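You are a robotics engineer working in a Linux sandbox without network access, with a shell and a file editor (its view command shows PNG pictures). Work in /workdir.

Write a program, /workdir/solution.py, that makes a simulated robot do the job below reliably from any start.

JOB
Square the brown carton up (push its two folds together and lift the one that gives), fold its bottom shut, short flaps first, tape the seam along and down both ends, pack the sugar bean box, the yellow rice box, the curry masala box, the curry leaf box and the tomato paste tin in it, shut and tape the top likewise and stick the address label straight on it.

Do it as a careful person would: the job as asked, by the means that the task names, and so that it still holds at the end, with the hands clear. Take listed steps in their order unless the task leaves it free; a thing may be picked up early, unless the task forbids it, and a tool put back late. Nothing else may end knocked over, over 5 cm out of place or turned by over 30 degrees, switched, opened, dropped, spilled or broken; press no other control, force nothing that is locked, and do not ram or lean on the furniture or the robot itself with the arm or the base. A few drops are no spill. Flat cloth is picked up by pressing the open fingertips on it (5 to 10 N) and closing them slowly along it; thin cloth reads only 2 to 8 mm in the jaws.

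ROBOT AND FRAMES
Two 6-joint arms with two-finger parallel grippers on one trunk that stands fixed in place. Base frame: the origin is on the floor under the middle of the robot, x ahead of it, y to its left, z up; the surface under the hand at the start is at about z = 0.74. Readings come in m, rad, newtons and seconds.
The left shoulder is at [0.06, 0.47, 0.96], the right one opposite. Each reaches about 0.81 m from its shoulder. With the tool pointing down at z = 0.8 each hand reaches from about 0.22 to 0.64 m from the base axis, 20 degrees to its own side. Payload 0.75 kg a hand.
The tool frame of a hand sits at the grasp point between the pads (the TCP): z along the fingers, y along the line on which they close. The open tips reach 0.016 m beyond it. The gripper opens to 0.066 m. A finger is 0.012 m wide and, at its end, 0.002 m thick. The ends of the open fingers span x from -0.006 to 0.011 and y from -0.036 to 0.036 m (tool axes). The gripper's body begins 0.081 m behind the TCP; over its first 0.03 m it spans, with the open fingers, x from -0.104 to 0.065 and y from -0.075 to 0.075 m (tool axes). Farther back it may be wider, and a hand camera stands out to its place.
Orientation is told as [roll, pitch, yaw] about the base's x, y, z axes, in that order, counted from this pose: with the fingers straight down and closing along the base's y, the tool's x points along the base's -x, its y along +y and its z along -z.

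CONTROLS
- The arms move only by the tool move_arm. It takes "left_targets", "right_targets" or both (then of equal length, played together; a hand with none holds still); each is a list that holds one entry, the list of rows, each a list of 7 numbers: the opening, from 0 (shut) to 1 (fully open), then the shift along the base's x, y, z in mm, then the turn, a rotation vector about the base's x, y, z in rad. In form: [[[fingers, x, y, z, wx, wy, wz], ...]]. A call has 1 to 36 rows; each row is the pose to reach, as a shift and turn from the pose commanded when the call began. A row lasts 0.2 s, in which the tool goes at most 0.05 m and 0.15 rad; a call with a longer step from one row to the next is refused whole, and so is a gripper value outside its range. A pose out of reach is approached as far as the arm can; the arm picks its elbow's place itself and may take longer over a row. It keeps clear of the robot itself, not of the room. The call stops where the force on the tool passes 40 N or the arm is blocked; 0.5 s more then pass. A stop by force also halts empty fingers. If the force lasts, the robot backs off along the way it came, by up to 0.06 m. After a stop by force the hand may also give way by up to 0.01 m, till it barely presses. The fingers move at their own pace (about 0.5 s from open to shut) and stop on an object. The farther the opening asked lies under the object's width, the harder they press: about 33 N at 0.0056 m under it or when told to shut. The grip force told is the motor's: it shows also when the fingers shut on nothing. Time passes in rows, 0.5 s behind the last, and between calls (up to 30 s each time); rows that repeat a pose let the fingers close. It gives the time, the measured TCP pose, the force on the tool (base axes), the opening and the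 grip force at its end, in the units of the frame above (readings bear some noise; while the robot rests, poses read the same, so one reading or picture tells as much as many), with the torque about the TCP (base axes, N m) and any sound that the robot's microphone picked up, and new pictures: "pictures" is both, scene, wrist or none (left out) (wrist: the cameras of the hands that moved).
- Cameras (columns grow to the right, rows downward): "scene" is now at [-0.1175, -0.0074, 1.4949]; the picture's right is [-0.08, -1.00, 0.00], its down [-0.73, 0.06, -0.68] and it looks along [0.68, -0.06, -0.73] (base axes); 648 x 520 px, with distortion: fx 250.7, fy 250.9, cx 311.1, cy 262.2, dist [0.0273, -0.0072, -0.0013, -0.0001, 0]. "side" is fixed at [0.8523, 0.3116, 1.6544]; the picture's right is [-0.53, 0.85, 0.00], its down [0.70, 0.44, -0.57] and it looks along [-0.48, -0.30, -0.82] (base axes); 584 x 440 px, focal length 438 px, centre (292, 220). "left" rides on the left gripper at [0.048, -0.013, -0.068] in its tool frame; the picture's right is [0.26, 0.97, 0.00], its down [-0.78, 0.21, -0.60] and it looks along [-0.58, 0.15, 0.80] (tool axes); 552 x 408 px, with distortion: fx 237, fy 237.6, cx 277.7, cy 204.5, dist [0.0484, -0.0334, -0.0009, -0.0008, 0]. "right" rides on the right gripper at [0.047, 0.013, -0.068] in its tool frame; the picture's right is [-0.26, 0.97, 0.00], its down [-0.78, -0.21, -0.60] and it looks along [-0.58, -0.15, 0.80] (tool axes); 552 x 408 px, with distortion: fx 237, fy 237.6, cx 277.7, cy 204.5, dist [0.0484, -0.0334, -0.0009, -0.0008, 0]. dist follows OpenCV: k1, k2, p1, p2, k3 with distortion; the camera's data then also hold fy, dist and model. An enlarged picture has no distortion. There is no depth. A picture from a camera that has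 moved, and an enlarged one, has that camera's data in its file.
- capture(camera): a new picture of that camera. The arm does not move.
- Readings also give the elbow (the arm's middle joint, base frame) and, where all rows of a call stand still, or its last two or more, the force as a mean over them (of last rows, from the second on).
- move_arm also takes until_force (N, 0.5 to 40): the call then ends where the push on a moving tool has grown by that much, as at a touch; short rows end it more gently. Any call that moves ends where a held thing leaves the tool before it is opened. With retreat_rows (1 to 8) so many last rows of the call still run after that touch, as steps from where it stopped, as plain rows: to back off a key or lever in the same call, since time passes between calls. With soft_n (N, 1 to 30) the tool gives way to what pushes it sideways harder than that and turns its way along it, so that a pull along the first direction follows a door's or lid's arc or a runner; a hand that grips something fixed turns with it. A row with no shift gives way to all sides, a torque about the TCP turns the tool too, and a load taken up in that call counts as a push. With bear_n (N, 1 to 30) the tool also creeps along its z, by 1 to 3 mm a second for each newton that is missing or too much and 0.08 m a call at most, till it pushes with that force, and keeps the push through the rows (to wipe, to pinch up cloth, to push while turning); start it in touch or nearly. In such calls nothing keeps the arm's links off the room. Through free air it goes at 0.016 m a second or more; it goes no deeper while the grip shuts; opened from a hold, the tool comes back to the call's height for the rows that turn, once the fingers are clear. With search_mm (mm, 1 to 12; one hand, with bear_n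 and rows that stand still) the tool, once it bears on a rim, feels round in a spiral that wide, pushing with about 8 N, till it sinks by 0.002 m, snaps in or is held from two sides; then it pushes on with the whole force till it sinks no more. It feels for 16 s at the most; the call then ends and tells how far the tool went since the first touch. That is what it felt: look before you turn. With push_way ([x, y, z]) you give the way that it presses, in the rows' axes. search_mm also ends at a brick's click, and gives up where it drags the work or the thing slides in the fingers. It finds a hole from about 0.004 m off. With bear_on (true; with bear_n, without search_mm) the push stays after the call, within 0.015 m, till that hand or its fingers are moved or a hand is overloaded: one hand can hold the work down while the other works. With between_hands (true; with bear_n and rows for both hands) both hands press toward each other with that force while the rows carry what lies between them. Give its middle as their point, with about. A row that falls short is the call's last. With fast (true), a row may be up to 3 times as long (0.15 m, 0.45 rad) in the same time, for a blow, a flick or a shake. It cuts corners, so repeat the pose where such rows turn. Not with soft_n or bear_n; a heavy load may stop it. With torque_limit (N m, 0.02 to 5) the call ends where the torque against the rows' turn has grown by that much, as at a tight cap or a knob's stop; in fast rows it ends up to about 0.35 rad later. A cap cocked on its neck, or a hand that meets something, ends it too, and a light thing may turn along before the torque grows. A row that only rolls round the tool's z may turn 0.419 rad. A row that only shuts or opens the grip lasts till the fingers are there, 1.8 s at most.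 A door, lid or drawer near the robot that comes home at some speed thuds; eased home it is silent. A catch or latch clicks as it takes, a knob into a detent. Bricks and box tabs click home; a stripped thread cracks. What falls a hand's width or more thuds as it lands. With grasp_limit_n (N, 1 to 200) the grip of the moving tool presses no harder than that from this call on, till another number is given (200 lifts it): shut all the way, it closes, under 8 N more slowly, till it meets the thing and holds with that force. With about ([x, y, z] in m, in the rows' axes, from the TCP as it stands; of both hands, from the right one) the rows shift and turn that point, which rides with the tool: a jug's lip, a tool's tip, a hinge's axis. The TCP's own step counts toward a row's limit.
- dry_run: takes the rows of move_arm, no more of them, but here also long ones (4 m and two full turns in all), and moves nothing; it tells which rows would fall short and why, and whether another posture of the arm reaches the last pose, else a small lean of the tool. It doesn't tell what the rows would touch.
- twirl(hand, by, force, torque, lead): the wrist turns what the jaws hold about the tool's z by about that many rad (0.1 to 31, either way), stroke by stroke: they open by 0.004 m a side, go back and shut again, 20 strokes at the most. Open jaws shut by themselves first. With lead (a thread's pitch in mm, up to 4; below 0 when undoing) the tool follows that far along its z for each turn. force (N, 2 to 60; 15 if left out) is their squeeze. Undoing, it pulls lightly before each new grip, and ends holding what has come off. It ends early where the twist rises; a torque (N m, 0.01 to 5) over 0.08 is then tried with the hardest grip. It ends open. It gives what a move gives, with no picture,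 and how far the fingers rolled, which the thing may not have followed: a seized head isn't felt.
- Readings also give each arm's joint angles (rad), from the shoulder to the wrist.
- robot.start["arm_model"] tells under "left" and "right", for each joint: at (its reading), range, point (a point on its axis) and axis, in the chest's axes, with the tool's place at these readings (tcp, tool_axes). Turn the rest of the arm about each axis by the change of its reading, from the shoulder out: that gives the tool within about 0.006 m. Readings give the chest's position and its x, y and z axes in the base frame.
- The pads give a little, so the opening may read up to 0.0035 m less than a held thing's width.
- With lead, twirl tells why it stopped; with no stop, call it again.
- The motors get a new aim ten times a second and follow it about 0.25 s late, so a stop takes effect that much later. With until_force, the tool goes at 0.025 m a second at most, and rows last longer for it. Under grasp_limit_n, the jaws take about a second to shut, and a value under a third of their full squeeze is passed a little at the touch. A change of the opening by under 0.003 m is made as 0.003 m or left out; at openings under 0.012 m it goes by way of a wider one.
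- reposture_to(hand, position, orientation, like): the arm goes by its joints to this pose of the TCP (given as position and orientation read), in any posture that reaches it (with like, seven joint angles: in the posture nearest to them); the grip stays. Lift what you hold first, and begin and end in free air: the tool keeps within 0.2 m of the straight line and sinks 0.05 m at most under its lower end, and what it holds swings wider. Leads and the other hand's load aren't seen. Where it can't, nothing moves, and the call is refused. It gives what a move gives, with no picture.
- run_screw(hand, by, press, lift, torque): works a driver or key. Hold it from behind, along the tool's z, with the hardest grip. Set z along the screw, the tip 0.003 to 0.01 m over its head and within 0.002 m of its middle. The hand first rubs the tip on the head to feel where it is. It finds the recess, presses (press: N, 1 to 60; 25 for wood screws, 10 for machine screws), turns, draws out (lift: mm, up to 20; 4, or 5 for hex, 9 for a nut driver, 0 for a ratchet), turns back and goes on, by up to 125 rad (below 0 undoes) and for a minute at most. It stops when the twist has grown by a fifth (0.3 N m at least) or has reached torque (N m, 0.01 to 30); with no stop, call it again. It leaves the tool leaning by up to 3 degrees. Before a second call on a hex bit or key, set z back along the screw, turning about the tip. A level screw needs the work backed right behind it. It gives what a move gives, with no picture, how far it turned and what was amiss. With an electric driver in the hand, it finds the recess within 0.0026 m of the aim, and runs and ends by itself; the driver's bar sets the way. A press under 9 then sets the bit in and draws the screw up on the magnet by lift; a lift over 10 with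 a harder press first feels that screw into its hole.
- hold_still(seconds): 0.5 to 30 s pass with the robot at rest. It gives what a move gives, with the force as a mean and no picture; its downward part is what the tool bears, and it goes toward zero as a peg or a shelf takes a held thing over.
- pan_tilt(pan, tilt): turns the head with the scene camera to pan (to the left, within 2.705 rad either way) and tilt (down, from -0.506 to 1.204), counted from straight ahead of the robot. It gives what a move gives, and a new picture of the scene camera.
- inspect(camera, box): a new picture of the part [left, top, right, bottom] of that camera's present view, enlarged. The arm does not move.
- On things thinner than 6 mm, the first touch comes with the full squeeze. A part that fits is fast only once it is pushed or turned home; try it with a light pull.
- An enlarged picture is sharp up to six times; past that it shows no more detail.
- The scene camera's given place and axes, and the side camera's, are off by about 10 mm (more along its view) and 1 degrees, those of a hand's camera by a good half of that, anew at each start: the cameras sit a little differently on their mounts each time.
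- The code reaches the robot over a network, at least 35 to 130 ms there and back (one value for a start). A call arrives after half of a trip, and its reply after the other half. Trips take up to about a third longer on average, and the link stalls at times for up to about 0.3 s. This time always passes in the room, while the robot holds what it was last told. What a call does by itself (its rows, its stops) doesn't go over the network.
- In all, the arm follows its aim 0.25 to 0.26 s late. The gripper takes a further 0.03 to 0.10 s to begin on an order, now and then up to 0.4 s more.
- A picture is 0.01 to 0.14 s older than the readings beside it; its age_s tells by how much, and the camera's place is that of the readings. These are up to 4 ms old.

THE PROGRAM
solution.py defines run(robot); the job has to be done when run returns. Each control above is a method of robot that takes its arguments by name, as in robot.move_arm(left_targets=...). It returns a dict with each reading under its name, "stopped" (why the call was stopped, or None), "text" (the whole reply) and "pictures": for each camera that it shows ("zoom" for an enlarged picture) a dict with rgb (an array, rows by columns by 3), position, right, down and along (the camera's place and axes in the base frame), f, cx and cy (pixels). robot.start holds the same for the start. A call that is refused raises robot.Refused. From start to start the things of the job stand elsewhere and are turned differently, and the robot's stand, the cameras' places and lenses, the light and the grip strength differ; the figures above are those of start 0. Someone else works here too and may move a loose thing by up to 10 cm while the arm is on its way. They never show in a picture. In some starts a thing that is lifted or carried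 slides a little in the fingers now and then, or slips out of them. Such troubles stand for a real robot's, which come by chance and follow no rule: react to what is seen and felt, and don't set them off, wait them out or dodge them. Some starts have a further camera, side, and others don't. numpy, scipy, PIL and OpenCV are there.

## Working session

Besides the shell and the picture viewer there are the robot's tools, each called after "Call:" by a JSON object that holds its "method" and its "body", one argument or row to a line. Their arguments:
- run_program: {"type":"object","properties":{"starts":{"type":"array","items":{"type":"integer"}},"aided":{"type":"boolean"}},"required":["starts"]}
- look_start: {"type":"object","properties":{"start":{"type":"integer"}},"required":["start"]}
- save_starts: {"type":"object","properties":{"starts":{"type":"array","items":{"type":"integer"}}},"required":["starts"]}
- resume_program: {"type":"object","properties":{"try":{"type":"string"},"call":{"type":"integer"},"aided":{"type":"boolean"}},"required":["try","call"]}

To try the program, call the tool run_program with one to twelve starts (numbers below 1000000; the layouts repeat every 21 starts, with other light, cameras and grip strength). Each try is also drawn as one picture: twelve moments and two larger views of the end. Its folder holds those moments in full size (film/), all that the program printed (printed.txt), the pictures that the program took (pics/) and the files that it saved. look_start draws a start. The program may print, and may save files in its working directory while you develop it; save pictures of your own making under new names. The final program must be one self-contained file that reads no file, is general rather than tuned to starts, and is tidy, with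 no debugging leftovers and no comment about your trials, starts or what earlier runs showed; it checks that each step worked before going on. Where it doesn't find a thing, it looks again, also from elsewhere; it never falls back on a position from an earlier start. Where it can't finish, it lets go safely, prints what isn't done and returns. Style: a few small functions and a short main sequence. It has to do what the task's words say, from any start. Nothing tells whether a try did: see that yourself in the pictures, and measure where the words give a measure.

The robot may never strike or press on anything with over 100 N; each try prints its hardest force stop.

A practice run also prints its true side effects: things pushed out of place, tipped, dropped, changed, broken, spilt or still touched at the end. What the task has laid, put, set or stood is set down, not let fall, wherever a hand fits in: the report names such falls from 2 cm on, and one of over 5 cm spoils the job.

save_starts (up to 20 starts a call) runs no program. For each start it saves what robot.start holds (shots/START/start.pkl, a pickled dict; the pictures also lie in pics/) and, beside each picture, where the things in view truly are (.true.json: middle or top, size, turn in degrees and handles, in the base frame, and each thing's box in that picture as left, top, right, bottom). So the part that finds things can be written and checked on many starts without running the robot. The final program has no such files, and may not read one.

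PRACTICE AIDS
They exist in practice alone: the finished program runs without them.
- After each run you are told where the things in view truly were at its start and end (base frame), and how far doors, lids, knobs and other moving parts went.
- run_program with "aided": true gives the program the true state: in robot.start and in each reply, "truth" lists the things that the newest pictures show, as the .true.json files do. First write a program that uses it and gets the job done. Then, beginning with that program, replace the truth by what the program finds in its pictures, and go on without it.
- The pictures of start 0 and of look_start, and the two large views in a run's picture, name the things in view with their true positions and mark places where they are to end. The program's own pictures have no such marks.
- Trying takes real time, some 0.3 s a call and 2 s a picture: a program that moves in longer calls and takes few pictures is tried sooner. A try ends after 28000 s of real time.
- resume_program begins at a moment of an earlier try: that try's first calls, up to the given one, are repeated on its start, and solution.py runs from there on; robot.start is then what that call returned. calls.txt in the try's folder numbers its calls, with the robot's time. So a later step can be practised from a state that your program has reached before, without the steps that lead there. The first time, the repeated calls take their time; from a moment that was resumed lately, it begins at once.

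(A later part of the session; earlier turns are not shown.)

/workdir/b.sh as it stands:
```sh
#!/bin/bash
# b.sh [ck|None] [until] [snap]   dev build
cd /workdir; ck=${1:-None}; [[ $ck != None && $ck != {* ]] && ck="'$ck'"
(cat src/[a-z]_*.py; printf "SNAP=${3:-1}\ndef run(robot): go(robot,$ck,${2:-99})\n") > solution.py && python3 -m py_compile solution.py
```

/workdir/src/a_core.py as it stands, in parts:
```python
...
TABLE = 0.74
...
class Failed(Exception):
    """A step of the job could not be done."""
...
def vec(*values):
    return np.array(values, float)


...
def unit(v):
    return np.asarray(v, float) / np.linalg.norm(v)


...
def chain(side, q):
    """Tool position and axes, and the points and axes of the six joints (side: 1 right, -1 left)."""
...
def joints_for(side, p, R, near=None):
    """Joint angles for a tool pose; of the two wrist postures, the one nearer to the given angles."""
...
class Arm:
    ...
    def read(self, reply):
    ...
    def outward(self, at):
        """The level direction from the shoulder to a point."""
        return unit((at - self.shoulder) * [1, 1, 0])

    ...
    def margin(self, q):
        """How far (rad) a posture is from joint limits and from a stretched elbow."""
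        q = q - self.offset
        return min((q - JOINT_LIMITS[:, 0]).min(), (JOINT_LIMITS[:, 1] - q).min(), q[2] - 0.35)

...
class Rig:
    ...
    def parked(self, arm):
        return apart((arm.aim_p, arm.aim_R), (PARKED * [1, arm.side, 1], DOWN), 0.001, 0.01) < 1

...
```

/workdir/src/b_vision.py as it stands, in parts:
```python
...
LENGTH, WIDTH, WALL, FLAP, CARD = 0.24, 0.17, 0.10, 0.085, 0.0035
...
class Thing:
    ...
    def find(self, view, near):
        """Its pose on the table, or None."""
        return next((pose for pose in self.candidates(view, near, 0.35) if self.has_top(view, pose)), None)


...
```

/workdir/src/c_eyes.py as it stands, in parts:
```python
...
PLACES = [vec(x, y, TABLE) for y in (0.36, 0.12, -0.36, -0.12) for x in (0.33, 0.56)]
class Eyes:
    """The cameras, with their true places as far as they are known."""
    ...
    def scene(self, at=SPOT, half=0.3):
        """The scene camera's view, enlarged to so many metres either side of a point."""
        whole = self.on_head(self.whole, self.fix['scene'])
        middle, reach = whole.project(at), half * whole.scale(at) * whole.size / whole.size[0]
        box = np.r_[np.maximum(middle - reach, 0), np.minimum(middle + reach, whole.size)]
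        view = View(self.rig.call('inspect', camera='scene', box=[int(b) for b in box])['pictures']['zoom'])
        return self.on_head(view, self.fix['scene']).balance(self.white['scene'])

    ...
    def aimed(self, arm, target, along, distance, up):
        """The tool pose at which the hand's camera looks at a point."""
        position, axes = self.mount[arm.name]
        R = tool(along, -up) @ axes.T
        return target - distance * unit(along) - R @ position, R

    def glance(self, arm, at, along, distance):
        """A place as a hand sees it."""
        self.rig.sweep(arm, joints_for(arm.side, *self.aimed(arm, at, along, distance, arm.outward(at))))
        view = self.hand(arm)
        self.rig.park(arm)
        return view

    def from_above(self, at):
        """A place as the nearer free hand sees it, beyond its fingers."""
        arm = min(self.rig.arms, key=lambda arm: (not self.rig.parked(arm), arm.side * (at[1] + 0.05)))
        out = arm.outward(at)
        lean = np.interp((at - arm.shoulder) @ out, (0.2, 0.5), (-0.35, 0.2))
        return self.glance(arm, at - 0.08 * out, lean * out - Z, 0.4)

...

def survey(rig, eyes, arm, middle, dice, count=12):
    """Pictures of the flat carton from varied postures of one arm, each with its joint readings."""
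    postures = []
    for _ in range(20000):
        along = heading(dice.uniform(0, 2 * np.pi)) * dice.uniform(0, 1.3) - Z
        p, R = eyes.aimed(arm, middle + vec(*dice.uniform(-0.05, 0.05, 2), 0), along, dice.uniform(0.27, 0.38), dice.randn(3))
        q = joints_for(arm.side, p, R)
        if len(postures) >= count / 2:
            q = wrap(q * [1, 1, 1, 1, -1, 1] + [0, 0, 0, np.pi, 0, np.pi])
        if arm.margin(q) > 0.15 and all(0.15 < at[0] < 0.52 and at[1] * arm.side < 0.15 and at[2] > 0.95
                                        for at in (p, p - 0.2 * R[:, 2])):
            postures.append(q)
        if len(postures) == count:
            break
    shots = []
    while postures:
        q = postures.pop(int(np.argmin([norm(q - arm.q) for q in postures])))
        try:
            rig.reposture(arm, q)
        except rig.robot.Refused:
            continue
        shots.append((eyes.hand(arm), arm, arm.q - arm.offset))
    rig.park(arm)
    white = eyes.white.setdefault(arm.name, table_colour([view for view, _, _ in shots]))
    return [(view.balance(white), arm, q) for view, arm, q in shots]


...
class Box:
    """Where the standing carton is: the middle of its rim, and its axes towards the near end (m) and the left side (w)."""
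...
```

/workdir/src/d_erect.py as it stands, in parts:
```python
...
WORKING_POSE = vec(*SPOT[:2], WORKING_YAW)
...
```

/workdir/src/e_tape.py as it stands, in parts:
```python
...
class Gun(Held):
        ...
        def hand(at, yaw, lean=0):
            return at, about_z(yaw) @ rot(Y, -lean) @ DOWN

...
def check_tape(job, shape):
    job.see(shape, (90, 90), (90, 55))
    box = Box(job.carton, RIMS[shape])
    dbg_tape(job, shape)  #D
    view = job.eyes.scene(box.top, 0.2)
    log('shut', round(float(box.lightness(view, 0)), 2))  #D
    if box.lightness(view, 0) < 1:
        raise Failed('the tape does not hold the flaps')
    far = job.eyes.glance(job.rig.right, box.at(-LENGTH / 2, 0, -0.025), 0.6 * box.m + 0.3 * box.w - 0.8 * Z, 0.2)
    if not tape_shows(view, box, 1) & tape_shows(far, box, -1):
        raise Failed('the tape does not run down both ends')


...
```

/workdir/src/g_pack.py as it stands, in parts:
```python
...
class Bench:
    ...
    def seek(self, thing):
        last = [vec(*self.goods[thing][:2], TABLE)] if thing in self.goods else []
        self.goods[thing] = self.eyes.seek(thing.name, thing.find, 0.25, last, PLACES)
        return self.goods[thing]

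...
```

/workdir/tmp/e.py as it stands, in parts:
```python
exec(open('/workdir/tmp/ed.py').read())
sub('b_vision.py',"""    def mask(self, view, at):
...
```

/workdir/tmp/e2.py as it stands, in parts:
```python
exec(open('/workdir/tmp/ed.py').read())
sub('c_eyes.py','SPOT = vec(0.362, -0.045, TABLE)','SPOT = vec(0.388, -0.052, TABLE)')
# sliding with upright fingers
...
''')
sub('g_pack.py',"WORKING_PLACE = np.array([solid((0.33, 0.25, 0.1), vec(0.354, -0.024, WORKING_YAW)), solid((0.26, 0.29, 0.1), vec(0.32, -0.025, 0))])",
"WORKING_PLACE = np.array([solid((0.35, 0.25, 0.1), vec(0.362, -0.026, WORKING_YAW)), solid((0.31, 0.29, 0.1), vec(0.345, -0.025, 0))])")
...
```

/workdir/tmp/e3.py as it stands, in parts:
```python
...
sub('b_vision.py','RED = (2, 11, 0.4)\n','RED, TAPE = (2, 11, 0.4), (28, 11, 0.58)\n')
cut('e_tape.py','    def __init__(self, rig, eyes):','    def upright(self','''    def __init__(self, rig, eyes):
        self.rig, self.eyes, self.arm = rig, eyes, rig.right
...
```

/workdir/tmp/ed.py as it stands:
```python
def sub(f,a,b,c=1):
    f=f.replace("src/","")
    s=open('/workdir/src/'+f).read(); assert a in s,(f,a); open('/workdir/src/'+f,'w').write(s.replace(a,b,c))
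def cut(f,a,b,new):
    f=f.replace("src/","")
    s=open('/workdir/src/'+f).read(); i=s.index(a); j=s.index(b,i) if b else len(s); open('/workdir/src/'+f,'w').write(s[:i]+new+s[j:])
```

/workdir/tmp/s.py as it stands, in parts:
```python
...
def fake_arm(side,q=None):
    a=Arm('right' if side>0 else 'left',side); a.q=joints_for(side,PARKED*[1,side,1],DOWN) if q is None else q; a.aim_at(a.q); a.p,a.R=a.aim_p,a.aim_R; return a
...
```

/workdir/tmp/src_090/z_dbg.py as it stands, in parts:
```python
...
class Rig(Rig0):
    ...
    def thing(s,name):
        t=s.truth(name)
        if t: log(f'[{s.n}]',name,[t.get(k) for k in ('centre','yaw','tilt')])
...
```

View /workdir/tmp/m.png

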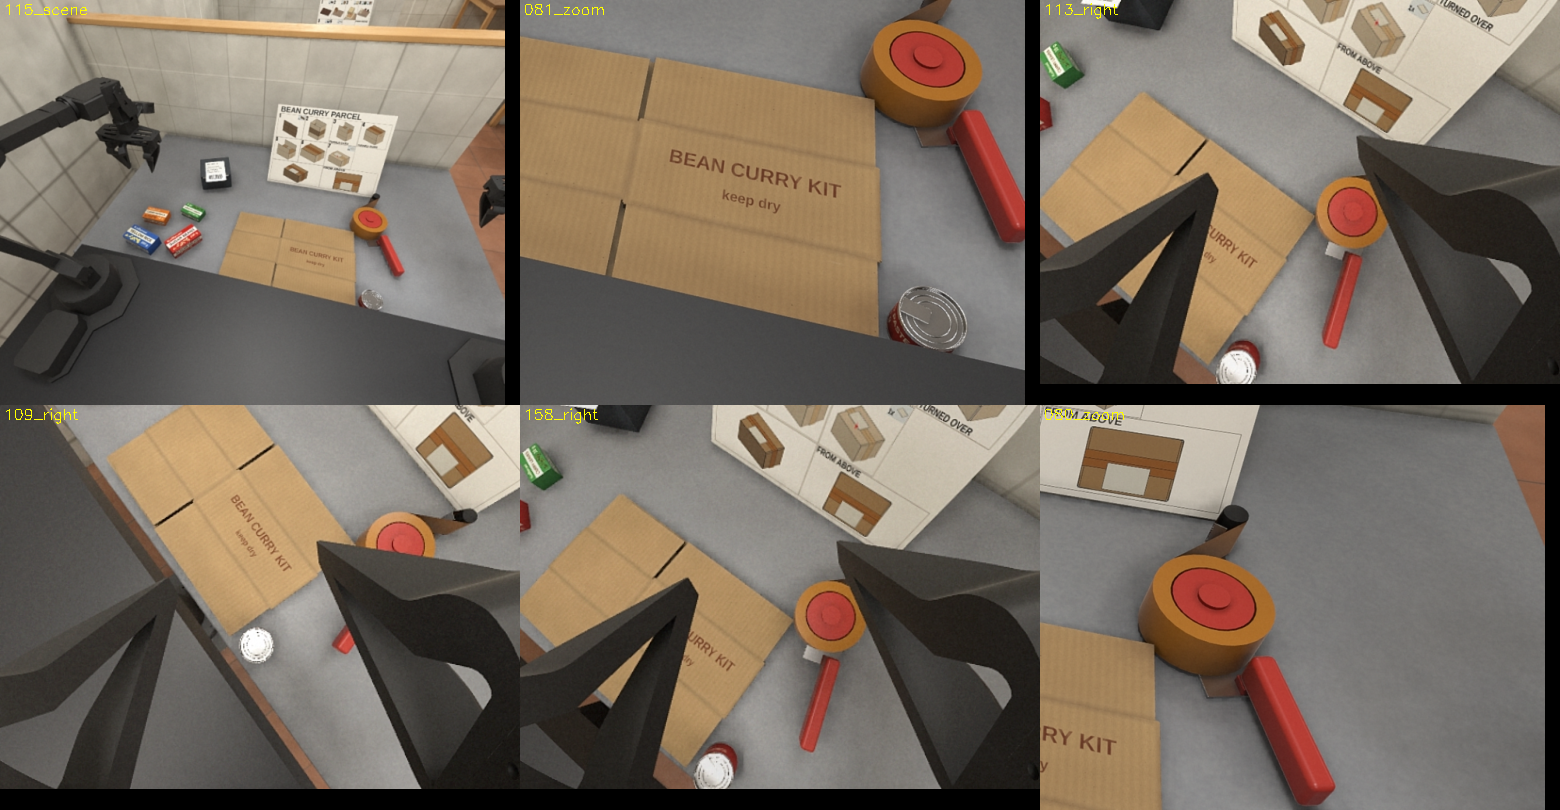

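```bash
cd /workdir; cat > tmp/e1.py <<'E'
exec(open('/workdir/tmp/ed.py').read())
cut('c_eyes.py','    def from_above(self, at):','def survey(','''    def free_hand(self, at):
        return min(self.rig.arms, key=lambda arm: (not self.rig.parked(arm), arm.side * (at[1] + 0.05)))

    def from_above(self, at):
        """A place as the nearer free hand sees it, beyond its fingers."""
        arm = self.free_hand(at)
        out = arm.outward(at)
        lean = np.interp((at - arm.shoulder) @ out, (0.2, 0.5), (-0.35, 0.2))
        return self.glance(arm, at - 0.08 * out, lean * out - Z, 0.4, out)

    def from_ahead(self, at):
        """The table's near edge, which the robot's stand hides from the head, as a hand sees it looking back."""
        return self.glance(self.free_hand(at), vec(0.18, at[1], TABLE), -0.7 * X - Z, 0.43, X)

    def seek(self, name, find, half, *stages, also=()):
        """What find(view, place) gives first, looking at each stage's places from the head and then from a hand."""
        for places in stages:
            for look, at in itertools.product((lambda at: self.scene(at, half), *also, self.from_above), places):
                found = find(look(at), at)
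                if found is not None:
                    return found
        raise Failed(f'the {name} was not found')


''')
sub('c_eyes.py','def glance(self, arm, at, along, distance):','def glance(self, arm, at, along, distance, up):')
sub('c_eyes.py','self.aimed(arm, at, along, distance, arm.outward(at))','self.aimed(arm, at, along, distance, up)')
sub('e_tape.py','0.6 * box.m + 0.3 * box.w - 0.8 * Z, 0.2)','0.6 * box.m + 0.3 * box.w - 0.8 * Z, 0.2,\n                          job.rig.right.outward(box.at(-LENGTH / 2)))')
sub('g_pack.py','self.eyes.seek(thing.name, thing.find, 0.25, last, PLACES)','self.eyes.seek(thing.name, thing.find, 0.25, last, PLACES, also=[self.eyes.from_ahead])')
E
python3 tmp/e1.py; grep -n "glance(" src/*.py; cat > tmp/g4.py <<'E'
exec(open('/workdir/tmp/s.py').read())
e=Eyes.__new__(Eyes)
A=np.column_stack([[0.26, 0.97, 0.00],[-0.78, 0.21, -0.60],[-0.58, 0.15, 0.80]]); B=np.column_stack([[-0.26, 0.97, 0.00],[-0.78, -0.21, -0.60],[-0.58, -0.15, 0.80]])
o=lambda M:Rotation.from_matrix(M).as_matrix()
e.mount={'left':(vec(.048,-.013,-.068),o(A)),'right':(vec(.047,.013,-.068),o(B))}
for y in (.55,.36,.12,-.04,-.06,-.12,-.25,-.36,-.55):
    a=fake_arm(1 if y<-.05 else -1); p,R=e.aimed(a,vec(.18,y,TABLE),-.7*X-Z,.43,X); q=joints_for(a.side,p,R); print(y,p,q,round(a.margin(q),2))
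E
python3 tmp/g4.py
```

```text
src/c_eyes.py:48:    def glance(self, arm, at, along, distance, up):
src/c_eyes.py:63:        return self.glance(arm, at - 0.08 * out, lean * out - Z, 0.4, out)
src/c_eyes.py:67:        return self.glance(self.free_hand(at), vec(0.18, at[1], TABLE), -0.7 * X - Z, 0.43, X)
src/e_tape.py:272:    far = job.eyes.glance(job.rig.right, box.at(-LENGTH / 2, 0, -0.025), 0.6 * box.m + 0.3 * box.w - 0.8 * Z, 0.2,
0.55 [0.379 0.55  1.023] [-0.251 -0.111  1.823  0.01   1.401  2.629] 0.42
0.36 [0.379 0.36  1.023] [ 0.338 -0.083  1.792 -0.008  1.403 -3.063] -0.01
0.12 [0.379 0.12  1.023] [ 0.841  0.392  1.153 -0.021  1.575 -2.562] 0.49
-0.04 [ 0.379 -0.04   1.023] [ 1.02   0.961  0.196 -0.026  1.966 -2.392] -0.15
-0.06 [ 0.38  -0.059  1.023] [ 0.918  0.611  0.789 -0.023  1.721 -2.488] 0.44
-0.12 [ 0.38  -0.119  1.023] [ 0.84   0.395  1.147 -0.021  1.577 -2.563] 0.49
-0.25 [ 0.38  -0.249  1.023] [ 0.612  0.086  1.589 -0.015  1.44  -2.789] 0.26
-0.36 [ 0.38  -0.359  1.023] [ 0.337 -0.079  1.788 -0.008  1.404 -3.064] -0.01
-0.55 [ 0.38  -0.549  1.023] [-0.249 -0.108  1.82   0.01   1.401  2.63 ] 0.42
```

```bash
cd /workdir; cat > tmp/e1.py <<'E'
exec(open('/workdir/tmp/ed.py').read())
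sub('c_eyes.py','def glance(self, arm, at, along, distance, up):','def glance(self, arm, at, along, distance):')
sub('c_eyes.py','self.aimed(arm, at, along, distance, up)))','self.aimed(arm, at, along, distance, arm.outward(at - distance * unit(along)))))')
sub('c_eyes.py','lean * out - Z, 0.4, out)','lean * out - Z, 0.4)')
sub('c_eyes.py','''        return self.glance(self.free_hand(at), vec(0.18, at[1], TABLE), -0.7 * X - Z, 0.43, X)''','''        arm = self.free_hand(at)
        return self.glance(arm, vec(0.18, -arm.side * max(abs(at[1]), 0.15), TABLE), -0.7 * X - Z, 0.43)''')
sub('e_tape.py',''', 0.2,
                          job.rig.right.outward(box.at(-LENGTH / 2)))''',', 0.2)')
E
python3 tmp/e1.py; cat > tmp/g4.py <<'E'
exec(open('/workdir/tmp/s.py').read())
e=Eyes.__new__(Eyes)
A=np.column_stack([[0.26, 0.97, 0.00],[-0.78, 0.21, -0.60],[-0.58, 0.15, 0.80]]); B=np.column_stack([[-0.26, 0.97, 0.00],[-0.78, -0.21, -0.60],[-0.58, -0.15, 0.80]])
o=lambda M:Rotation.from_matrix(M).as_matrix()
e.mount={'left':(vec(.048,-.013,-.068),o(A)),'right':(vec(.047,.013,-.068),o(B))}
class R_: 
    arms=(fake_arm(-1),fake_arm(1)); right=arms[1]
    parked=lambda s,a:True
    def sweep(s,a,q): print(a.name,chain(a.side,q)[0],chain(a.side,q)[1][:,2],q,round(a.margin(q),2))
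    def park(s,a): pass
e.rig=R_(); e.hand=lambda a:None
for y in (.55,.36,.12,-.04,-.06,-.12,-.25,-.36,-.55): e.from_ahead(vec(.3,y,TABLE))
print()
for p in PLACES+[vec(.38,-.06,.87),vec(.25,-.45,TABLE),vec(.65,0,TABLE)]: e.from_above(p)
print()
for rim in (.186,.1025):
  for d in (0,.02):
    box=Box(WORKING_POSE+[d,d,0],rim); e.glance(e.rig.right, box.at(-LENGTH / 2, 0, -0.025), 0.6 * box.m + 0.3 * box.w - 0.8 * Z, 0.2)
E
python3 tmp/g4.py; grep -n "aimed(" src/*.py
```

```text
left [0.379 0.55  1.023] [ 0.014  0.152 -0.988] [-0.156 -0.119  1.84  -0.151  1.385  2.962] 0.09
left [0.379 0.359 1.023] [-0.    -0.208 -0.978] [ 0.213 -0.098  1.823  0.209  1.376  2.772] 0.28
left [0.379 0.149 1.023] [-0.126 -0.438 -0.89 ] [0.597 0.201 1.507 0.465 1.306 2.707] 0.34
left [0.379 0.149 1.023] [-0.126 -0.438 -0.89 ] [0.597 0.201 1.507 0.465 1.306 2.707] 0.34
right [ 0.379 -0.148  1.023] [-0.126  0.438 -0.89 ] [0.597 0.204 1.502 0.465 1.307 2.709] 0.34
right [ 0.379 -0.148  1.023] [-0.126  0.438 -0.89 ] [0.597 0.204 1.502 0.465 1.307 2.709] 0.34
right [ 0.379 -0.249  1.023] [-0.066  0.355 -0.932] [0.425 0.031 1.702 0.369 1.333 2.713] 0.34
right [ 0.38  -0.359  1.023] [-0.     0.208 -0.978] [ 0.214 -0.095  1.819  0.209  1.377  2.773] 0.28
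right [ 0.38  -0.55   1.023] [ 0.014 -0.152 -0.988] [-0.155 -0.116  1.836 -0.151  1.386  2.963] 0.09

left [0.309 0.368 1.051] [ 0.411 -0.17  -0.896] [ 0.386 -0.598  2.209  0.003  1.07   2.879] 0.17
left [0.422 0.39  1.05 ] [ 0.726 -0.162 -0.669] [ 0.216 -0.421  2.243  0.006  0.481  2.875] 0.17
left [0.263 0.206 1.054] [ 0.407 -0.532 -0.742] [ 0.913 -0.518  2.247  0.004  0.678  2.877] 0.17
left [0.444 0.201 1.05 ] [ 0.608 -0.428 -0.669] [ 0.61  -0.092  1.935  0.006  0.46   2.875] 0.17
right [ 0.31  -0.368  1.051] [ 0.411  0.17  -0.896] [ 0.388 -0.595  2.205  0.002  1.07   2.88 ] 0.17
right [ 0.423 -0.39   1.051] [ 0.726  0.162 -0.669] [ 0.217 -0.419  2.24   0.004  0.483  2.878] 0.17
right [ 0.264 -0.205  1.055] [ 0.407  0.532 -0.742] [ 0.914 -0.515  2.243  0.003  0.679  2.879] 0.17
right [ 0.445 -0.2    1.051] [ 0.608  0.428 -0.669] [ 0.611 -0.09   1.931  0.005  0.463  2.877] 0.17
right [ 0.293 -0.17   1.181] [ 0.456  0.588 -0.669] [ 0.909 -0.406  1.792  0.002  0.917  2.88 ] 0.17
right [ 0.276 -0.447  1.038] [ 0.298  0.034 -0.954] [ 0.106 -0.682  2.258  0.002  1.261  2.881] 0.17
left [0.539 0.088 1.05 ] [ 0.58  -0.465 -0.669] [0.672 0.38  1.302 0.004 0.622 2.877] 0.17

right [ 0.548 -0.16   0.99 ] [ 0.137  0.705 -0.696] [0.352 0.507 1.278 0.796 1.034 2.612] 0.44
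right [ 0.568 -0.14   0.99 ] [ 0.135  0.709 -0.692] [0.373 0.607 1.11  0.771 1.069 2.672] 0.38
right [ 0.548 -0.16   0.907] [ 0.137  0.705 -0.696] [0.352 0.603 1.406 0.915 0.887 2.406] 0.62
right [ 0.568 -0.14   0.907] [ 0.135  0.709 -0.692] [0.373 0.691 1.249 0.878 0.918 2.477] 0.53
src/c_eyes.py:42:    def aimed(self, arm, target, along, distance, up):
src/c_eyes.py:50:        self.rig.sweep(arm, joints_for(arm.side, *self.aimed(arm, at, along, distance, arm.outward(at - distance * unit(along)))))
src/c_eyes.py:85:        p, R = eyes.aimed(arm, middle + vec(*dice.uniform(-0.05, 0.05, 2), 0), along, dice.uniform(0.27, 0.38), dice.randn(3))
```

```bash
cd /workdir; ./b.sh None 99 0; tail -2 solution.py; grep -c from_ahead solution.py
```

```text
SNAP=0
def run(robot): go(robot,None,99)
2
```

Call:
{"method": "run_program", "body": {
  "starts": [67,69,70,71,73,74,77,78,79,80,83,87],
  "aided": true
}}

```text
start 67: the program ran to its end; ended at 432 s after 279 calls; force stops 0; side effects: none; picture: runs/091_start67/film.png
truly, at the start (base frame, m): brown carton middle [0.34, -0.025, 0.742], turned -70.0 degrees; sugar bean box middle [0.268, 0.277, 0.761], turned 145.0 degrees; brown carton inside top [0.298, -0.04, 0.828], turned -70.0 degrees; yellow rice box middle [0.376, 0.425, 0.761], turned -30.0 degrees; curry masala box middle [0.588, 0.07, 0.755], turned 70.0 degrees; curry leaf box middle [0.427, 0.285, 0.754], turned -133.0 degrees; tomato paste tin middle [0.271, -0.335, 0.759], turned -90.0 degrees; address label middle [0.56, 0.312, 0.815], turned -76.0 degrees; brown carton back wall middle [0.397, -0.185, 0.752], turned to 178.0 degrees (shut 90.0, open 0.0); brown carton left wall middle [0.328, 0.008, 0.749], turned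 to 2.0 degrees (shut 90.0, open 0.0); brown carton front bottom flap middle [0.251, -0.056, 0.742], turned to 0.0 degrees (shut 90.0, open 0.0); brown carton left bottom flap middle [0.243, -0.022, 0.749], turned to 0.0 degrees (shut 90.0, open 0.0); brown carton back bottom flap middle [0.308, -0.216, 0.752], turned to 0.0 degrees (shut 90.0, open 0.0); brown carton front top flap middle [0.428, 0.007, 0.742], turned to 0.0 degrees (shut 90.0, open 0.0); brown carton left top flap middle [0.412, 0.039, 0.749], turned to 0.0 degrees (shut 90.0, open 0.0); brown carton back top flap middle [0.485, -0.153, 0.752], turned to 0.0 degrees (shut 90.0, open 0.0)
truly, at the end (base frame, m): brown carton middle [0.34, -0.006, 0.876], turned -52.0 degrees; sugar bean box middle [0.268, 0.277, 0.761], turned 145.0 degrees; brown carton inside top [0.409, 0.047, 0.921], turned -52.0 degrees; yellow rice box middle [0.376, 0.425, 0.761], turned -30.0 degrees; curry masala box middle [0.588, 0.07, 0.755], turned 70.0 degrees; curry leaf box middle [0.427, 0.285, 0.754], turned -133.0 degrees; tomato paste tin middle [0.271, -0.335, 0.759], turned -90.0 degrees; address label middle [0.56, 0.312, 0.815], turned -76.0 degrees; red tape gun middle [0.413, -0.41, 0.769], turned 9.0 degrees; brown carton left wall middle [0.333, 0.144, 0.876], turned to 90.8 degrees (shut 90.0, open 0.0); brown carton left bottom flap middle [0.36, 0.11, 0.923], turned to 90.7 degrees (shut 90.0, open 0.0); brown carton back bottom flap middle [0.457, 0.088, 0.963], turned to 33.0 degrees (shut 90.0, open 0.0); brown carton left top flap middle [0.333, 0.144, 0.787], turned to -0.0 degrees (shut 90.0, open 0.0); label feeder middle [0.586, 0.318, 0.777], turned -76.0 degrees; brown carton back wall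 middle [0.476, 0.102, 0.876], turned to 89.2 degrees (shut 90.0, open 0.0); brown carton front bottom flap middle [0.368, 0.015, 0.953], turned to 53.4 degrees (shut 90.0, open 0.0)
truly, parts that move: brown carton back wall turns from 90 (shut) to 0 (open) degrees: 178 at the start, 45 to 178 on the way, 89.2 at the end; brown carton left wall turns from 90 (shut) to 0 (open) degrees: 2 at the start, 2 to 135 on the way, 90.8 at the end; brown carton front bottom flap turns from 90 (shut) to 0 (open) degrees: 0 at the start, -1 to 90.3 on the way, 53.4 at the end; brown carton left bottom flap turns from 90 (shut) to 0 (open) degrees: 0 at the start, -1.6 to 150.6 on the way, 90.7 at the end; brown carton back bottom flap turns from 90 (shut) to 0 (open) degrees: 0 at the start, -1.5 to 69.5 on the way, 33 at the end; brown carton front top flap turns from 90 (shut) to 0 (open) degrees: 0 at the start, 0 to 3.9 on the way, 3.9 at the end; brown carton left top flap turns from 90 (shut) to 0 (open) degrees: 0 at the start, 0 to 0 on the way, -0 at the end; brown carton back top flap turns from 90 (shut) to 0 (open) degrees: 0 at the start, -0.2 to 1.3 on the way, -0.2 at the end
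FAILED shutting and taping the bottom the left hand cannot reach [0.52 0.13 0.93]

start 69: the program ran to its end; ended at 1005 s after 588 calls; force stops 0; side effects: none; picture: runs/091_start69/film.png
truly, at the start (base frame, m): brown carton middle [0.37, -0.054, 0.742], turned -84.0 degrees; sugar bean box middle [0.46, 0.331, 0.761], turned -103.0 degrees; brown carton inside top [0.325, -0.058, 0.828], turned -84.0 degrees; yellow rice box middle [0.297, 0.207, 0.761], turned -29.0 degrees; curry masala box middle [0.44, 0.176, 0.755], turned 24.0 degrees; curry leaf box middle [0.283, 0.305, 0.754], turned -5.0 degrees; tomato paste tin middle [0.26, -0.394, 0.759], turned -61.0 degrees; address label middle [0.645, 0.067, 0.815], turned -51.0 degrees; brown carton front bottom flap middle [0.276, -0.063, 0.742], turned to 0.0 degrees (shut 90.0, open 0.0); brown carton back bottom flap middle [0.293, -0.232, 0.752], turned to 0.0 degrees (shut 90.0, open 0.0); brown carton back wall middle [0.386, -0.223, 0.752], turned to 178.0 degrees (shut 90.0, open 0.0); brown carton left bottom flap middle [0.277, -0.028, 0.749], turned to 0.0 degrees (shut 90.0, open 0.0); brown carton left wall middle [0.366, -0.019, 0.749], turned to 2.0 degrees (shut 90.0, open 0.0); brown carton front top flap middle [0.463, -0.045, 0.742], turned to 0.0 degrees (shut 90.0, open 0.0); brown carton back top flap middle [0.479, -0.214, 0.752], turned to 0.0 degrees (shut 90.0, open 0.0); brown carton left top flap middle [0.456, -0.011, 0.749], turned to 0.0 degrees (shut 90.0, open 0.0)
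truly, at the end (base frame, m): brown carton middle [0.358, -0.111, 0.792], turned 158.0 degrees; sugar bean box middle [0.322, -0.012, 0.768], turned -110.0 degrees; brown carton inside top [0.39, -0.03, 0.748], turned 158.0 degrees; yellow rice box middle [0.392, -0.035, 0.766], turned 70.0 degrees; curry masala box middle [0.317, -0.008, 0.804], turned 67.0 degrees; curry leaf box middle [0.391, -0.002, 0.8], turned -110.0 degrees; tomato paste tin middle [0.363, -0.071, 0.805], turned 8.0 degrees; address label middle [0.4, 0.011, 0.845], turned -109.0 degrees; red tape gun middle [0.493, -0.446, 0.769], turned 33.0 degrees; brown carton front top flap middle [0.374, -0.071, 0.843], turned to 90.1 degrees (shut 90.0, open 0.0); brown carton left top flap middle [0.46, -0.06, 0.838], turned to 91.1 degrees (shut 90.0, open 0.0)
truly, parts that move: brown carton front bottom flap turns from 90 (shut) to 0 (open) degrees: 0 at the start, -1.5 to 90.3 on the way, 90 at the end; brown carton back bottom flap turns from 90 (shut) to 0 (open) degrees: 0 at the start, -1.5 to 90.3 on the way, 90 at the end; brown carton back wall turns from 90 (shut) to 0 (open) degrees: 178 at the start, 45 to 178 on the way, 92.1 at the end; brown carton left bottom flap turns from 90 (shut) to 0 (open) degrees: 0 at the start, -1.8 to 145.4 on the way, 89.7 at the end; brown carton left wall turns from 90 (shut) to 0 (open) degrees: 2 at the start, 2 to 135 on the way, 87.9 at the end; brown carton front top flap turns from 90 (shut) to 0 (open) degrees: 0 at the start, -63.3 to 90.3 on the way, 90.1 at the end; brown carton back top flap turns from 90 (shut) to 0 (open) degrees: 0 at the start, -61.2 to 90.3 on the way, 90.3 at the end; brown carton left top flap turns from 90 (shut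) to 0 (open) degrees: 0 at the start, 0 to 151.4 on the way, 91.1 at the end

start 70: the program ran to its end; ended at 352 s after 227 calls; force stops 0; side effects: none; picture: runs/091_start70/film.png
truly, at the start (base frame, m): brown carton middle [0.361, 0.025, 0.742], turned -100.0 degrees; sugar bean box middle [0.283, 0.276, 0.761], turned 15.0 degrees; brown carton inside top [0.317, 0.033, 0.828], turned -100.0 degrees; yellow rice box middle [0.401, 0.445, 0.761], turned -36.0 degrees; curry masala box middle [0.582, 0.083, 0.755], turned 99.0 degrees; curry leaf box middle [0.467, 0.272, 0.754], turned -73.0 degrees; tomato paste tin middle [0.269, -0.307, 0.759], turned -114.0 degrees; address label middle [0.589, 0.342, 0.815], turned -94.0 degrees; brown carton back wall middle [0.331, -0.142, 0.752], turned to 178.0 degrees (shut 90.0, open 0.0); brown carton left wall middle [0.368, 0.06, 0.749], turned to 2.0 degrees (shut 90.0, open 0.0); brown carton back top flap middle [0.423, -0.159, 0.752], turned to 0.0 degrees (shut 90.0, open 0.0); brown carton back bottom flap middle [0.239, -0.125, 0.752], turned to 0.0 degrees (shut 90.0, open 0.0); brown carton front top flap middle [0.454, 0.008, 0.742], turned to 0.0 degrees (shut 90.0, open 0.0); brown carton front bottom flap middle [0.269, 0.042, 0.742], turned to 0.0 degrees (shut 90.0, open 0.0); brown carton left top flap middle [0.456, 0.044, 0.749], turned to 0.0 degrees (shut 90.0, open 0.0); brown carton left bottom flap middle [0.279, 0.076, 0.749], turned to 0.0 degrees (shut 90.0, open 0.0)
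truly, at the end (base frame, m): brown carton middle [0.336, -0.04, 0.876], turned -49.0 degrees; sugar bean box middle [0.283, 0.276, 0.761], turned 15.0 degrees; brown carton inside top [0.402, 0.017, 0.921], turned -49.0 degrees; yellow rice box middle [0.401, 0.445, 0.761], turned -36.0 degrees; curry masala box middle [0.582, 0.083, 0.755], turned 99.0 degrees; curry leaf box middle [0.467, 0.272, 0.754], turned -73.0 degrees; tomato paste tin middle [0.269, -0.307, 0.759], turned -114.0 degrees; address label middle [0.589, 0.342, 0.815], turned -94.0 degrees; red tape gun middle [0.499, -0.34, 0.769], turned 12.0 degrees; brown carton left wall middle [0.323, 0.107, 0.876], turned to 88.1 degrees (shut 90.0, open 0.0); brown carton left bottom flap middle [0.351, 0.073, 0.924], turned to 88.8 degrees (shut 90.0, open 0.0); brown carton back bottom flap middle [0.446, 0.049, 0.956], turned to 47.8 degrees (shut 90.0, open 0.0); label feeder middle [0.615, 0.34, 0.777], turned -94.0 degrees; brown carton left top flap middle [0.323, 0.107, 0.787], turned to -0.0 degrees (shut 90.0, open 0.0); brown carton right wall middle [0.484, -0.077, 0.876], turned to 88.1 degrees (shut 90.0, open 0.0); brown carton back wall middle [0.47, 0.07, 0.876], turned to 91.9 degrees (shut 90.0, open 0.0)
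truly, parts that move: brown carton back wall turns from 90 (shut) to 0 (open) degrees: 178 at the start, 45 to 178 on the way, 91.9 at the end; brown carton left wall turns from 90 (shut) to 0 (open) degrees: 2 at the start, 2 to 135 on the way, 88.1 at the end; brown carton back top flap turns from 90 (shut) to 0 (open) degrees: 0 at the start, -0.7 to 1.6 on the way, 0.7 at the end; brown carton back bottom flap turns from 90 (shut) to 0 (open) degrees: 0 at the start, -1.5 to 90.4 on the way, 47.8 at the end; brown carton front top flap turns from 90 (shut) to 0 (open) degrees: 0 at the start, 0 to 2.9 on the way, 0.5 at the end; brown carton front bottom flap turns from 90 (shut) to 0 (open) degrees: 0 at the start, -0.8 to 90.3 on the way, 53 at the end; brown carton left top flap turns from 90 (shut) to 0 (open) degrees: 0 at the start, 0 to 0 on the way, -0 at the end; brown carton left bottom flap turns from 90 (shut) to 0 (open) degrees: 0 at the start, -2.5 to 144.5 on the way, 88.8 at the end
FAILED shutting and taping the bottom the left hand cannot reach [0.5  0.11 0.93]

start 71: the program ran to its end; ended at 991 s after 536 calls; force stops 0; side effects: none; picture: runs/091_start71/film.png
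truly, at the start (base frame, m): brown carton middle [0.389, 0.07, 0.742], turned -80.0 degrees; sugar bean box middle [0.267, 0.268, 0.761], turned 173.0 degrees; brown carton inside top [0.345, 0.062, 0.828], turned -80.0 degrees; yellow rice box middle [0.32, 0.43, 0.761], turned 132.0 degrees; curry masala box middle [0.472, 0.276, 0.755], turned 118.0 degrees; curry leaf box middle [0.504, 0.394, 0.754], turned 63.0 degrees; tomato paste tin middle [0.271, -0.285, 0.759], turned -90.0 degrees; address label middle [0.591, 0.3, 0.815], turned -90.0 degrees; brown carton front bottom flap middle [0.296, 0.053, 0.742], turned to 0.0 degrees (shut 90.0, open 0.0); brown carton left bottom flap middle [0.294, 0.088, 0.749], turned to 0.0 degrees (shut 90.0, open 0.0); brown carton back bottom flap middle [0.326, -0.114, 0.752], turned to 0.0 degrees (shut 90.0, open 0.0); brown carton left wall middle [0.382, 0.104, 0.749], turned to 2.0 degrees (shut 90.0, open 0.0); brown carton back wall middle [0.419, -0.097, 0.752], turned to 178.0 degrees (shut 90.0, open 0.0); brown carton right bottom flap middle [0.336, -0.148, 0.745], turned to -0.0 degrees (shut 90.0, open 0.0); brown carton left top flap middle [0.471, 0.12, 0.749], turned to 0.0 degrees (shut 90.0, open 0.0); brown carton front top flap middle [0.481, 0.086, 0.742], turned to 0.0 degrees (shut 90.0, open 0.0)
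truly, at the end (base frame, m): brown carton middle [0.349, -0.116, 0.792], turned 158.0 degrees; sugar bean box middle [0.318, -0.009, 0.768], turned 70.0 degrees; brown carton inside top [0.381, -0.035, 0.748], turned 158.0 degrees; yellow rice box middle [0.383, -0.039, 0.766], turned 68.0 degrees; curry masala box middle [0.307, -0.007, 0.804], turned 71.0 degrees; curry leaf box middle [0.379, -0.008, 0.8], turned -112.0 degrees; tomato paste tin middle [0.353, -0.075, 0.805], turned -24.0 degrees; address label middle [0.392, 0.006, 0.845], turned -112.0 degrees; red tape gun middle [0.424, -0.333, 0.769], turned 9.0 degrees; brown carton front top flap middle [0.365, -0.075, 0.843], turned to 90.1 degrees (shut 90.0, open 0.0); label feeder middle [0.617, 0.3, 0.777], turned -90.0 degrees; brown carton left top flap middle [0.451, -0.065, 0.837], turned to 92.7 degrees (shut 90.0, open 0.0)
truly, parts that move: brown carton front bottom flap turns from 90 (shut) to 0 (open) degrees: 0 at the start, -0.5 to 90.1 on the way, 90 at the end; brown carton left bottom flap turns from 90 (shut) to 0 (open) degrees: 0 at the start, -2 to 145.3 on the way, 89.7 at the end; brown carton back bottom flap turns from 90 (shut) to 0 (open) degrees: 0 at the start, -1.2 to 90.3 on the way, 90 at the end; brown carton left wall turns from 90 (shut) to 0 (open) degrees: 2 at the start, 2 to 135 on the way, 87.8 at the end; brown carton back wall turns from 90 (shut) to 0 (open) degrees: 178 at the start, 45 to 178 on the way, 92.2 at the end; brown carton right bottom flap turns from 90 (shut) to 0 (open) degrees: -0 at the start, -1.1 to 157 on the way, 89.7 at the end; brown carton left top flap turns from 90 (shut) to 0 (open) degrees: 0 at the start, 0 to 153.5 on the way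, 92.7 at the end; brown carton front top flap turns from 90 (shut) to 0 (open) degrees: 0 at the start, -60.8 to 90.3 on the way, 90.1 at the end

start 73: the program ran to its end; ended at 964 s after 524 calls; force stops 0; side effects: none; picture: runs/091_start73/film.png
truly, at the start (base frame, m): brown carton middle [0.336, 0.034, 0.742], turned -99.0 degrees; sugar bean box middle [0.259, 0.241, 0.761], turned 100.0 degrees; brown carton inside top [0.292, 0.041, 0.828], turned -99.0 degrees; yellow rice box middle [0.412, 0.359, 0.761], turned 23.0 degrees; curry masala box middle [0.549, 0.122, 0.755], turned -90.0 degrees; curry leaf box middle [0.425, 0.263, 0.754], turned 8.0 degrees; tomato paste tin middle [0.266, -0.374, 0.759], turned -97.0 degrees; address label middle [0.546, 0.312, 0.815], turned -83.0 degrees; label feeder middle [0.572, 0.315, 0.777], turned -83.0 degrees; brown carton left wall middle [0.341, 0.069, 0.749], turned to 2.0 degrees (shut 90.0, open 0.0); brown carton front bottom flap middle [0.243, 0.049, 0.742], turned to 0.0 degrees (shut 90.0, open 0.0); brown carton left bottom flap middle [0.252, 0.083, 0.749], turned to 0.0 degrees (shut 90.0, open 0.0); brown carton back wall middle [0.309, -0.133, 0.752], turned to 178.0 degrees (shut 90.0, open 0.0); brown carton back bottom flap middle [0.216, -0.118, 0.752], turned to 0.0 degrees (shut 90.0, open 0.0); brown carton left top flap middle [0.43, 0.055, 0.749], turned to 0.0 degrees (shut 90.0, open 0.0); brown carton front top flap middle [0.428, 0.019, 0.742], turned to 0.0 degrees (shut 90.0, open 0.0)
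truly, at the end (base frame, m): brown carton middle [0.359, -0.114, 0.792], turned 157.0 degrees; sugar bean box middle [0.328, -0.006, 0.768], turned 68.0 degrees; brown carton inside top [0.393, -0.035, 0.748], turned 157.0 degrees; yellow rice box middle [0.398, -0.039, 0.766], turned 68.0 degrees; curry masala box middle [0.323, -0.005, 0.804], turned -113.0 degrees; curry leaf box middle [0.396, -0.005, 0.8], turned 68.0 degrees; tomato paste tin middle [0.364, -0.075, 0.805], turned -30.0 degrees; address label middle [0.402, 0.006, 0.845], turned -114.0 degrees; red tape gun middle [0.453, -0.355, 0.769], turned 18.0 degrees; label feeder middle [0.572, 0.315, 0.777], turned -83.0 degrees; brown carton front top flap middle [0.376, -0.075, 0.843], turned to 90.1 degrees (shut 90.0, open 0.0); brown carton left top flap middle [0.462, -0.066, 0.839], turned to 90.0 degrees (shut 90.0, open 0.0)
truly, parts that move: brown carton left wall turns from 90 (shut) to 0 (open) degrees: 2 at the start, 2 to 135 on the way, 87.9 at the end; brown carton front bottom flap turns from 90 (shut) to 0 (open) degrees: 0 at the start, -1.3 to 90 on the way, 90 at the end; brown carton left bottom flap turns from 90 (shut) to 0 (open) degrees: 0 at the start, -1.3 to 152.6 on the way, 89.7 at the end; brown carton back wall turns from 90 (shut) to 0 (open) degrees: 178 at the start, 45 to 178 on the way, 92.1 at the end; brown carton back bottom flap turns from 90 (shut) to 0 (open) degrees: 0 at the start, -1.5 to 90.3 on the way, 90 at the end; brown carton left top flap turns from 90 (shut) to 0 (open) degrees: 0 at the start, 0 to 145.5 on the way, 90 at the end; brown carton front top flap turns from 90 (shut) to 0 (open) degrees: 0 at the start, -62.9 to 90.3 on the way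, 90.1 at the end; brown carton back top flap turns from 90 (shut) to 0 (open) degrees: 0 at the start, -61.3 to 90.3 on the way, 90.3 at the end

start 74: the program ran to its end; ended at 949 s after 533 calls; force stops 0; side effects: none; picture: runs/091_start74/film.png
truly, at the start (base frame, m): brown carton middle [0.376, 0.075, 0.742], turned -90.0 degrees; sugar bean box middle [0.261, 0.299, 0.761], turned -174.0 degrees; brown carton inside top [0.331, 0.075, 0.828], turned -90.0 degrees; yellow rice box middle [0.339, 0.416, 0.761], turned -121.0 degrees; curry masala box middle [0.463, 0.358, 0.755], turned 91.0 degrees; curry leaf box middle [0.564, 0.127, 0.754], turned -107.0 degrees; tomato paste tin middle [0.271, -0.285, 0.759], turned -90.0 degrees; address label middle [0.591, 0.3, 0.815], turned -90.0 degrees; brown carton back bottom flap middle [0.282, -0.095, 0.752], turned to 0.0 degrees (shut 90.0, open 0.0); brown carton front bottom flap middle [0.282, 0.075, 0.742], turned to 0.0 degrees (shut 90.0, open 0.0); brown carton back wall middle [0.376, -0.095, 0.752], turned to 178.0 degrees (shut 90.0, open 0.0); brown carton left bottom flap middle [0.286, 0.11, 0.749], turned to 0.0 degrees (shut 90.0, open 0.0); brown carton left wall middle [0.376, 0.11, 0.749], turned to 2.0 degrees (shut 90.0, open 0.0); brown carton back top flap middle [0.47, -0.095, 0.752], turned to 0.0 degrees (shut 90.0, open 0.0); brown carton front top flap middle [0.47, 0.075, 0.742], turned to 0.0 degrees (shut 90.0, open 0.0); brown carton left top flap middle [0.466, 0.11, 0.749], turned to 0.0 degrees (shut 90.0, open 0.0)
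truly, at the end (base frame, m): brown carton middle [0.357, -0.11, 0.792], turned 159.0 degrees; sugar bean box middle [0.316, -0.002, 0.768], turned -110.0 degrees; brown carton inside top [0.388, -0.029, 0.748], turned 159.0 degrees; yellow rice box middle [0.386, -0.03, 0.764], turned -110.0 degrees; curry masala box middle [0.314, -0.004, 0.804], turned 71.0 degrees; curry leaf box middle [0.39, 0.0, 0.799], turned 71.0 degrees; tomato paste tin middle [0.36, -0.072, 0.804], turned -21.0 degrees; address label middle [0.396, 0.015, 0.845], turned -110.0 degrees; red tape gun middle [0.422, -0.333, 0.769], turned 8.0 degrees; brown carton front top flap middle [0.373, -0.07, 0.843], turned to 90.1 degrees (shut 90.0, open 0.0); label feeder middle [0.617, 0.3, 0.777], turned -90.0 degrees; brown carton left top flap middle [0.458, -0.058, 0.839], turned to 90.0 degrees (shut 90.0, open 0.0)
truly, parts that move: brown carton back bottom flap turns from 90 (shut) to 0 (open) degrees: 0 at the start, -1.5 to 90.3 on the way, 90 at the end; brown carton front bottom flap turns from 90 (shut) to 0 (open) degrees: 0 at the start, -0.7 to 90.3 on the way, 90 at the end; brown carton back wall turns from 90 (shut) to 0 (open) degrees: 178 at the start, 45 to 178 on the way, 92.1 at the end; brown carton left bottom flap turns from 90 (shut) to 0 (open) degrees: 0 at the start, -2.7 to 151 on the way, 89.7 at the end; brown carton left wall turns from 90 (shut) to 0 (open) degrees: 2 at the start, 2 to 135 on the way, 87.9 at the end; brown carton back top flap turns from 90 (shut) to 0 (open) degrees: 0 at the start, -63 to 90.3 on the way, 90.3 at the end; brown carton front top flap turns from 90 (shut) to 0 (open) degrees: 0 at the start, -62.9 to 90.3 on the way, 90.1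 at the end; brown carton left top flap turns from 90 (shut) to 0 (open) degrees: 0 at the start, 0 to 145.4 on the way, 90 at the end

start 77: the program ran to its end; ended at 973 s after 558 calls; force stops 0; side effects: none; picture: runs/091_start77/film.png
truly, at the start (base frame, m): brown carton middle [0.426, 0.108, 0.742], turned -92.0 degrees; sugar bean box middle [0.353, 0.316, 0.761], turned 13.0 degrees; brown carton inside top [0.381, 0.109, 0.828], turned -92.0 degrees; yellow rice box middle [0.361, 0.446, 0.761], turned 88.0 degrees; curry masala box middle [0.631, 0.117, 0.755], turned -144.0 degrees; curry leaf box middle [0.463, 0.393, 0.754], turned 88.0 degrees; tomato paste tin middle [0.258, -0.256, 0.759], turned -29.0 degrees; address label middle [0.563, 0.413, 0.815], turned -73.0 degrees; brown carton back bottom flap middle [0.328, -0.059, 0.752], turned to 0.0 degrees (shut 90.0, open 0.0); brown carton back wall middle [0.421, -0.062, 0.752], turned to 178.0 degrees (shut 90.0, open 0.0); brown carton front bottom flap middle [0.332, 0.11, 0.742], turned to 0.0 degrees (shut 90.0, open 0.0); brown carton left bottom flap middle [0.337, 0.145, 0.749], turned to 0.0 degrees (shut 90.0, open 0.0); label feeder middle [0.588, 0.42, 0.777], turned -73.0 degrees; brown carton left wall middle [0.427, 0.143, 0.749], turned to 2.0 degrees (shut 90.0, open 0.0); brown carton back top flap middle [0.515, -0.064, 0.752], turned to 0.0 degrees (shut 90.0, open 0.0); brown carton front top flap middle [0.52, 0.105, 0.742], turned to 0.0 degrees (shut 90.0, open 0.0)
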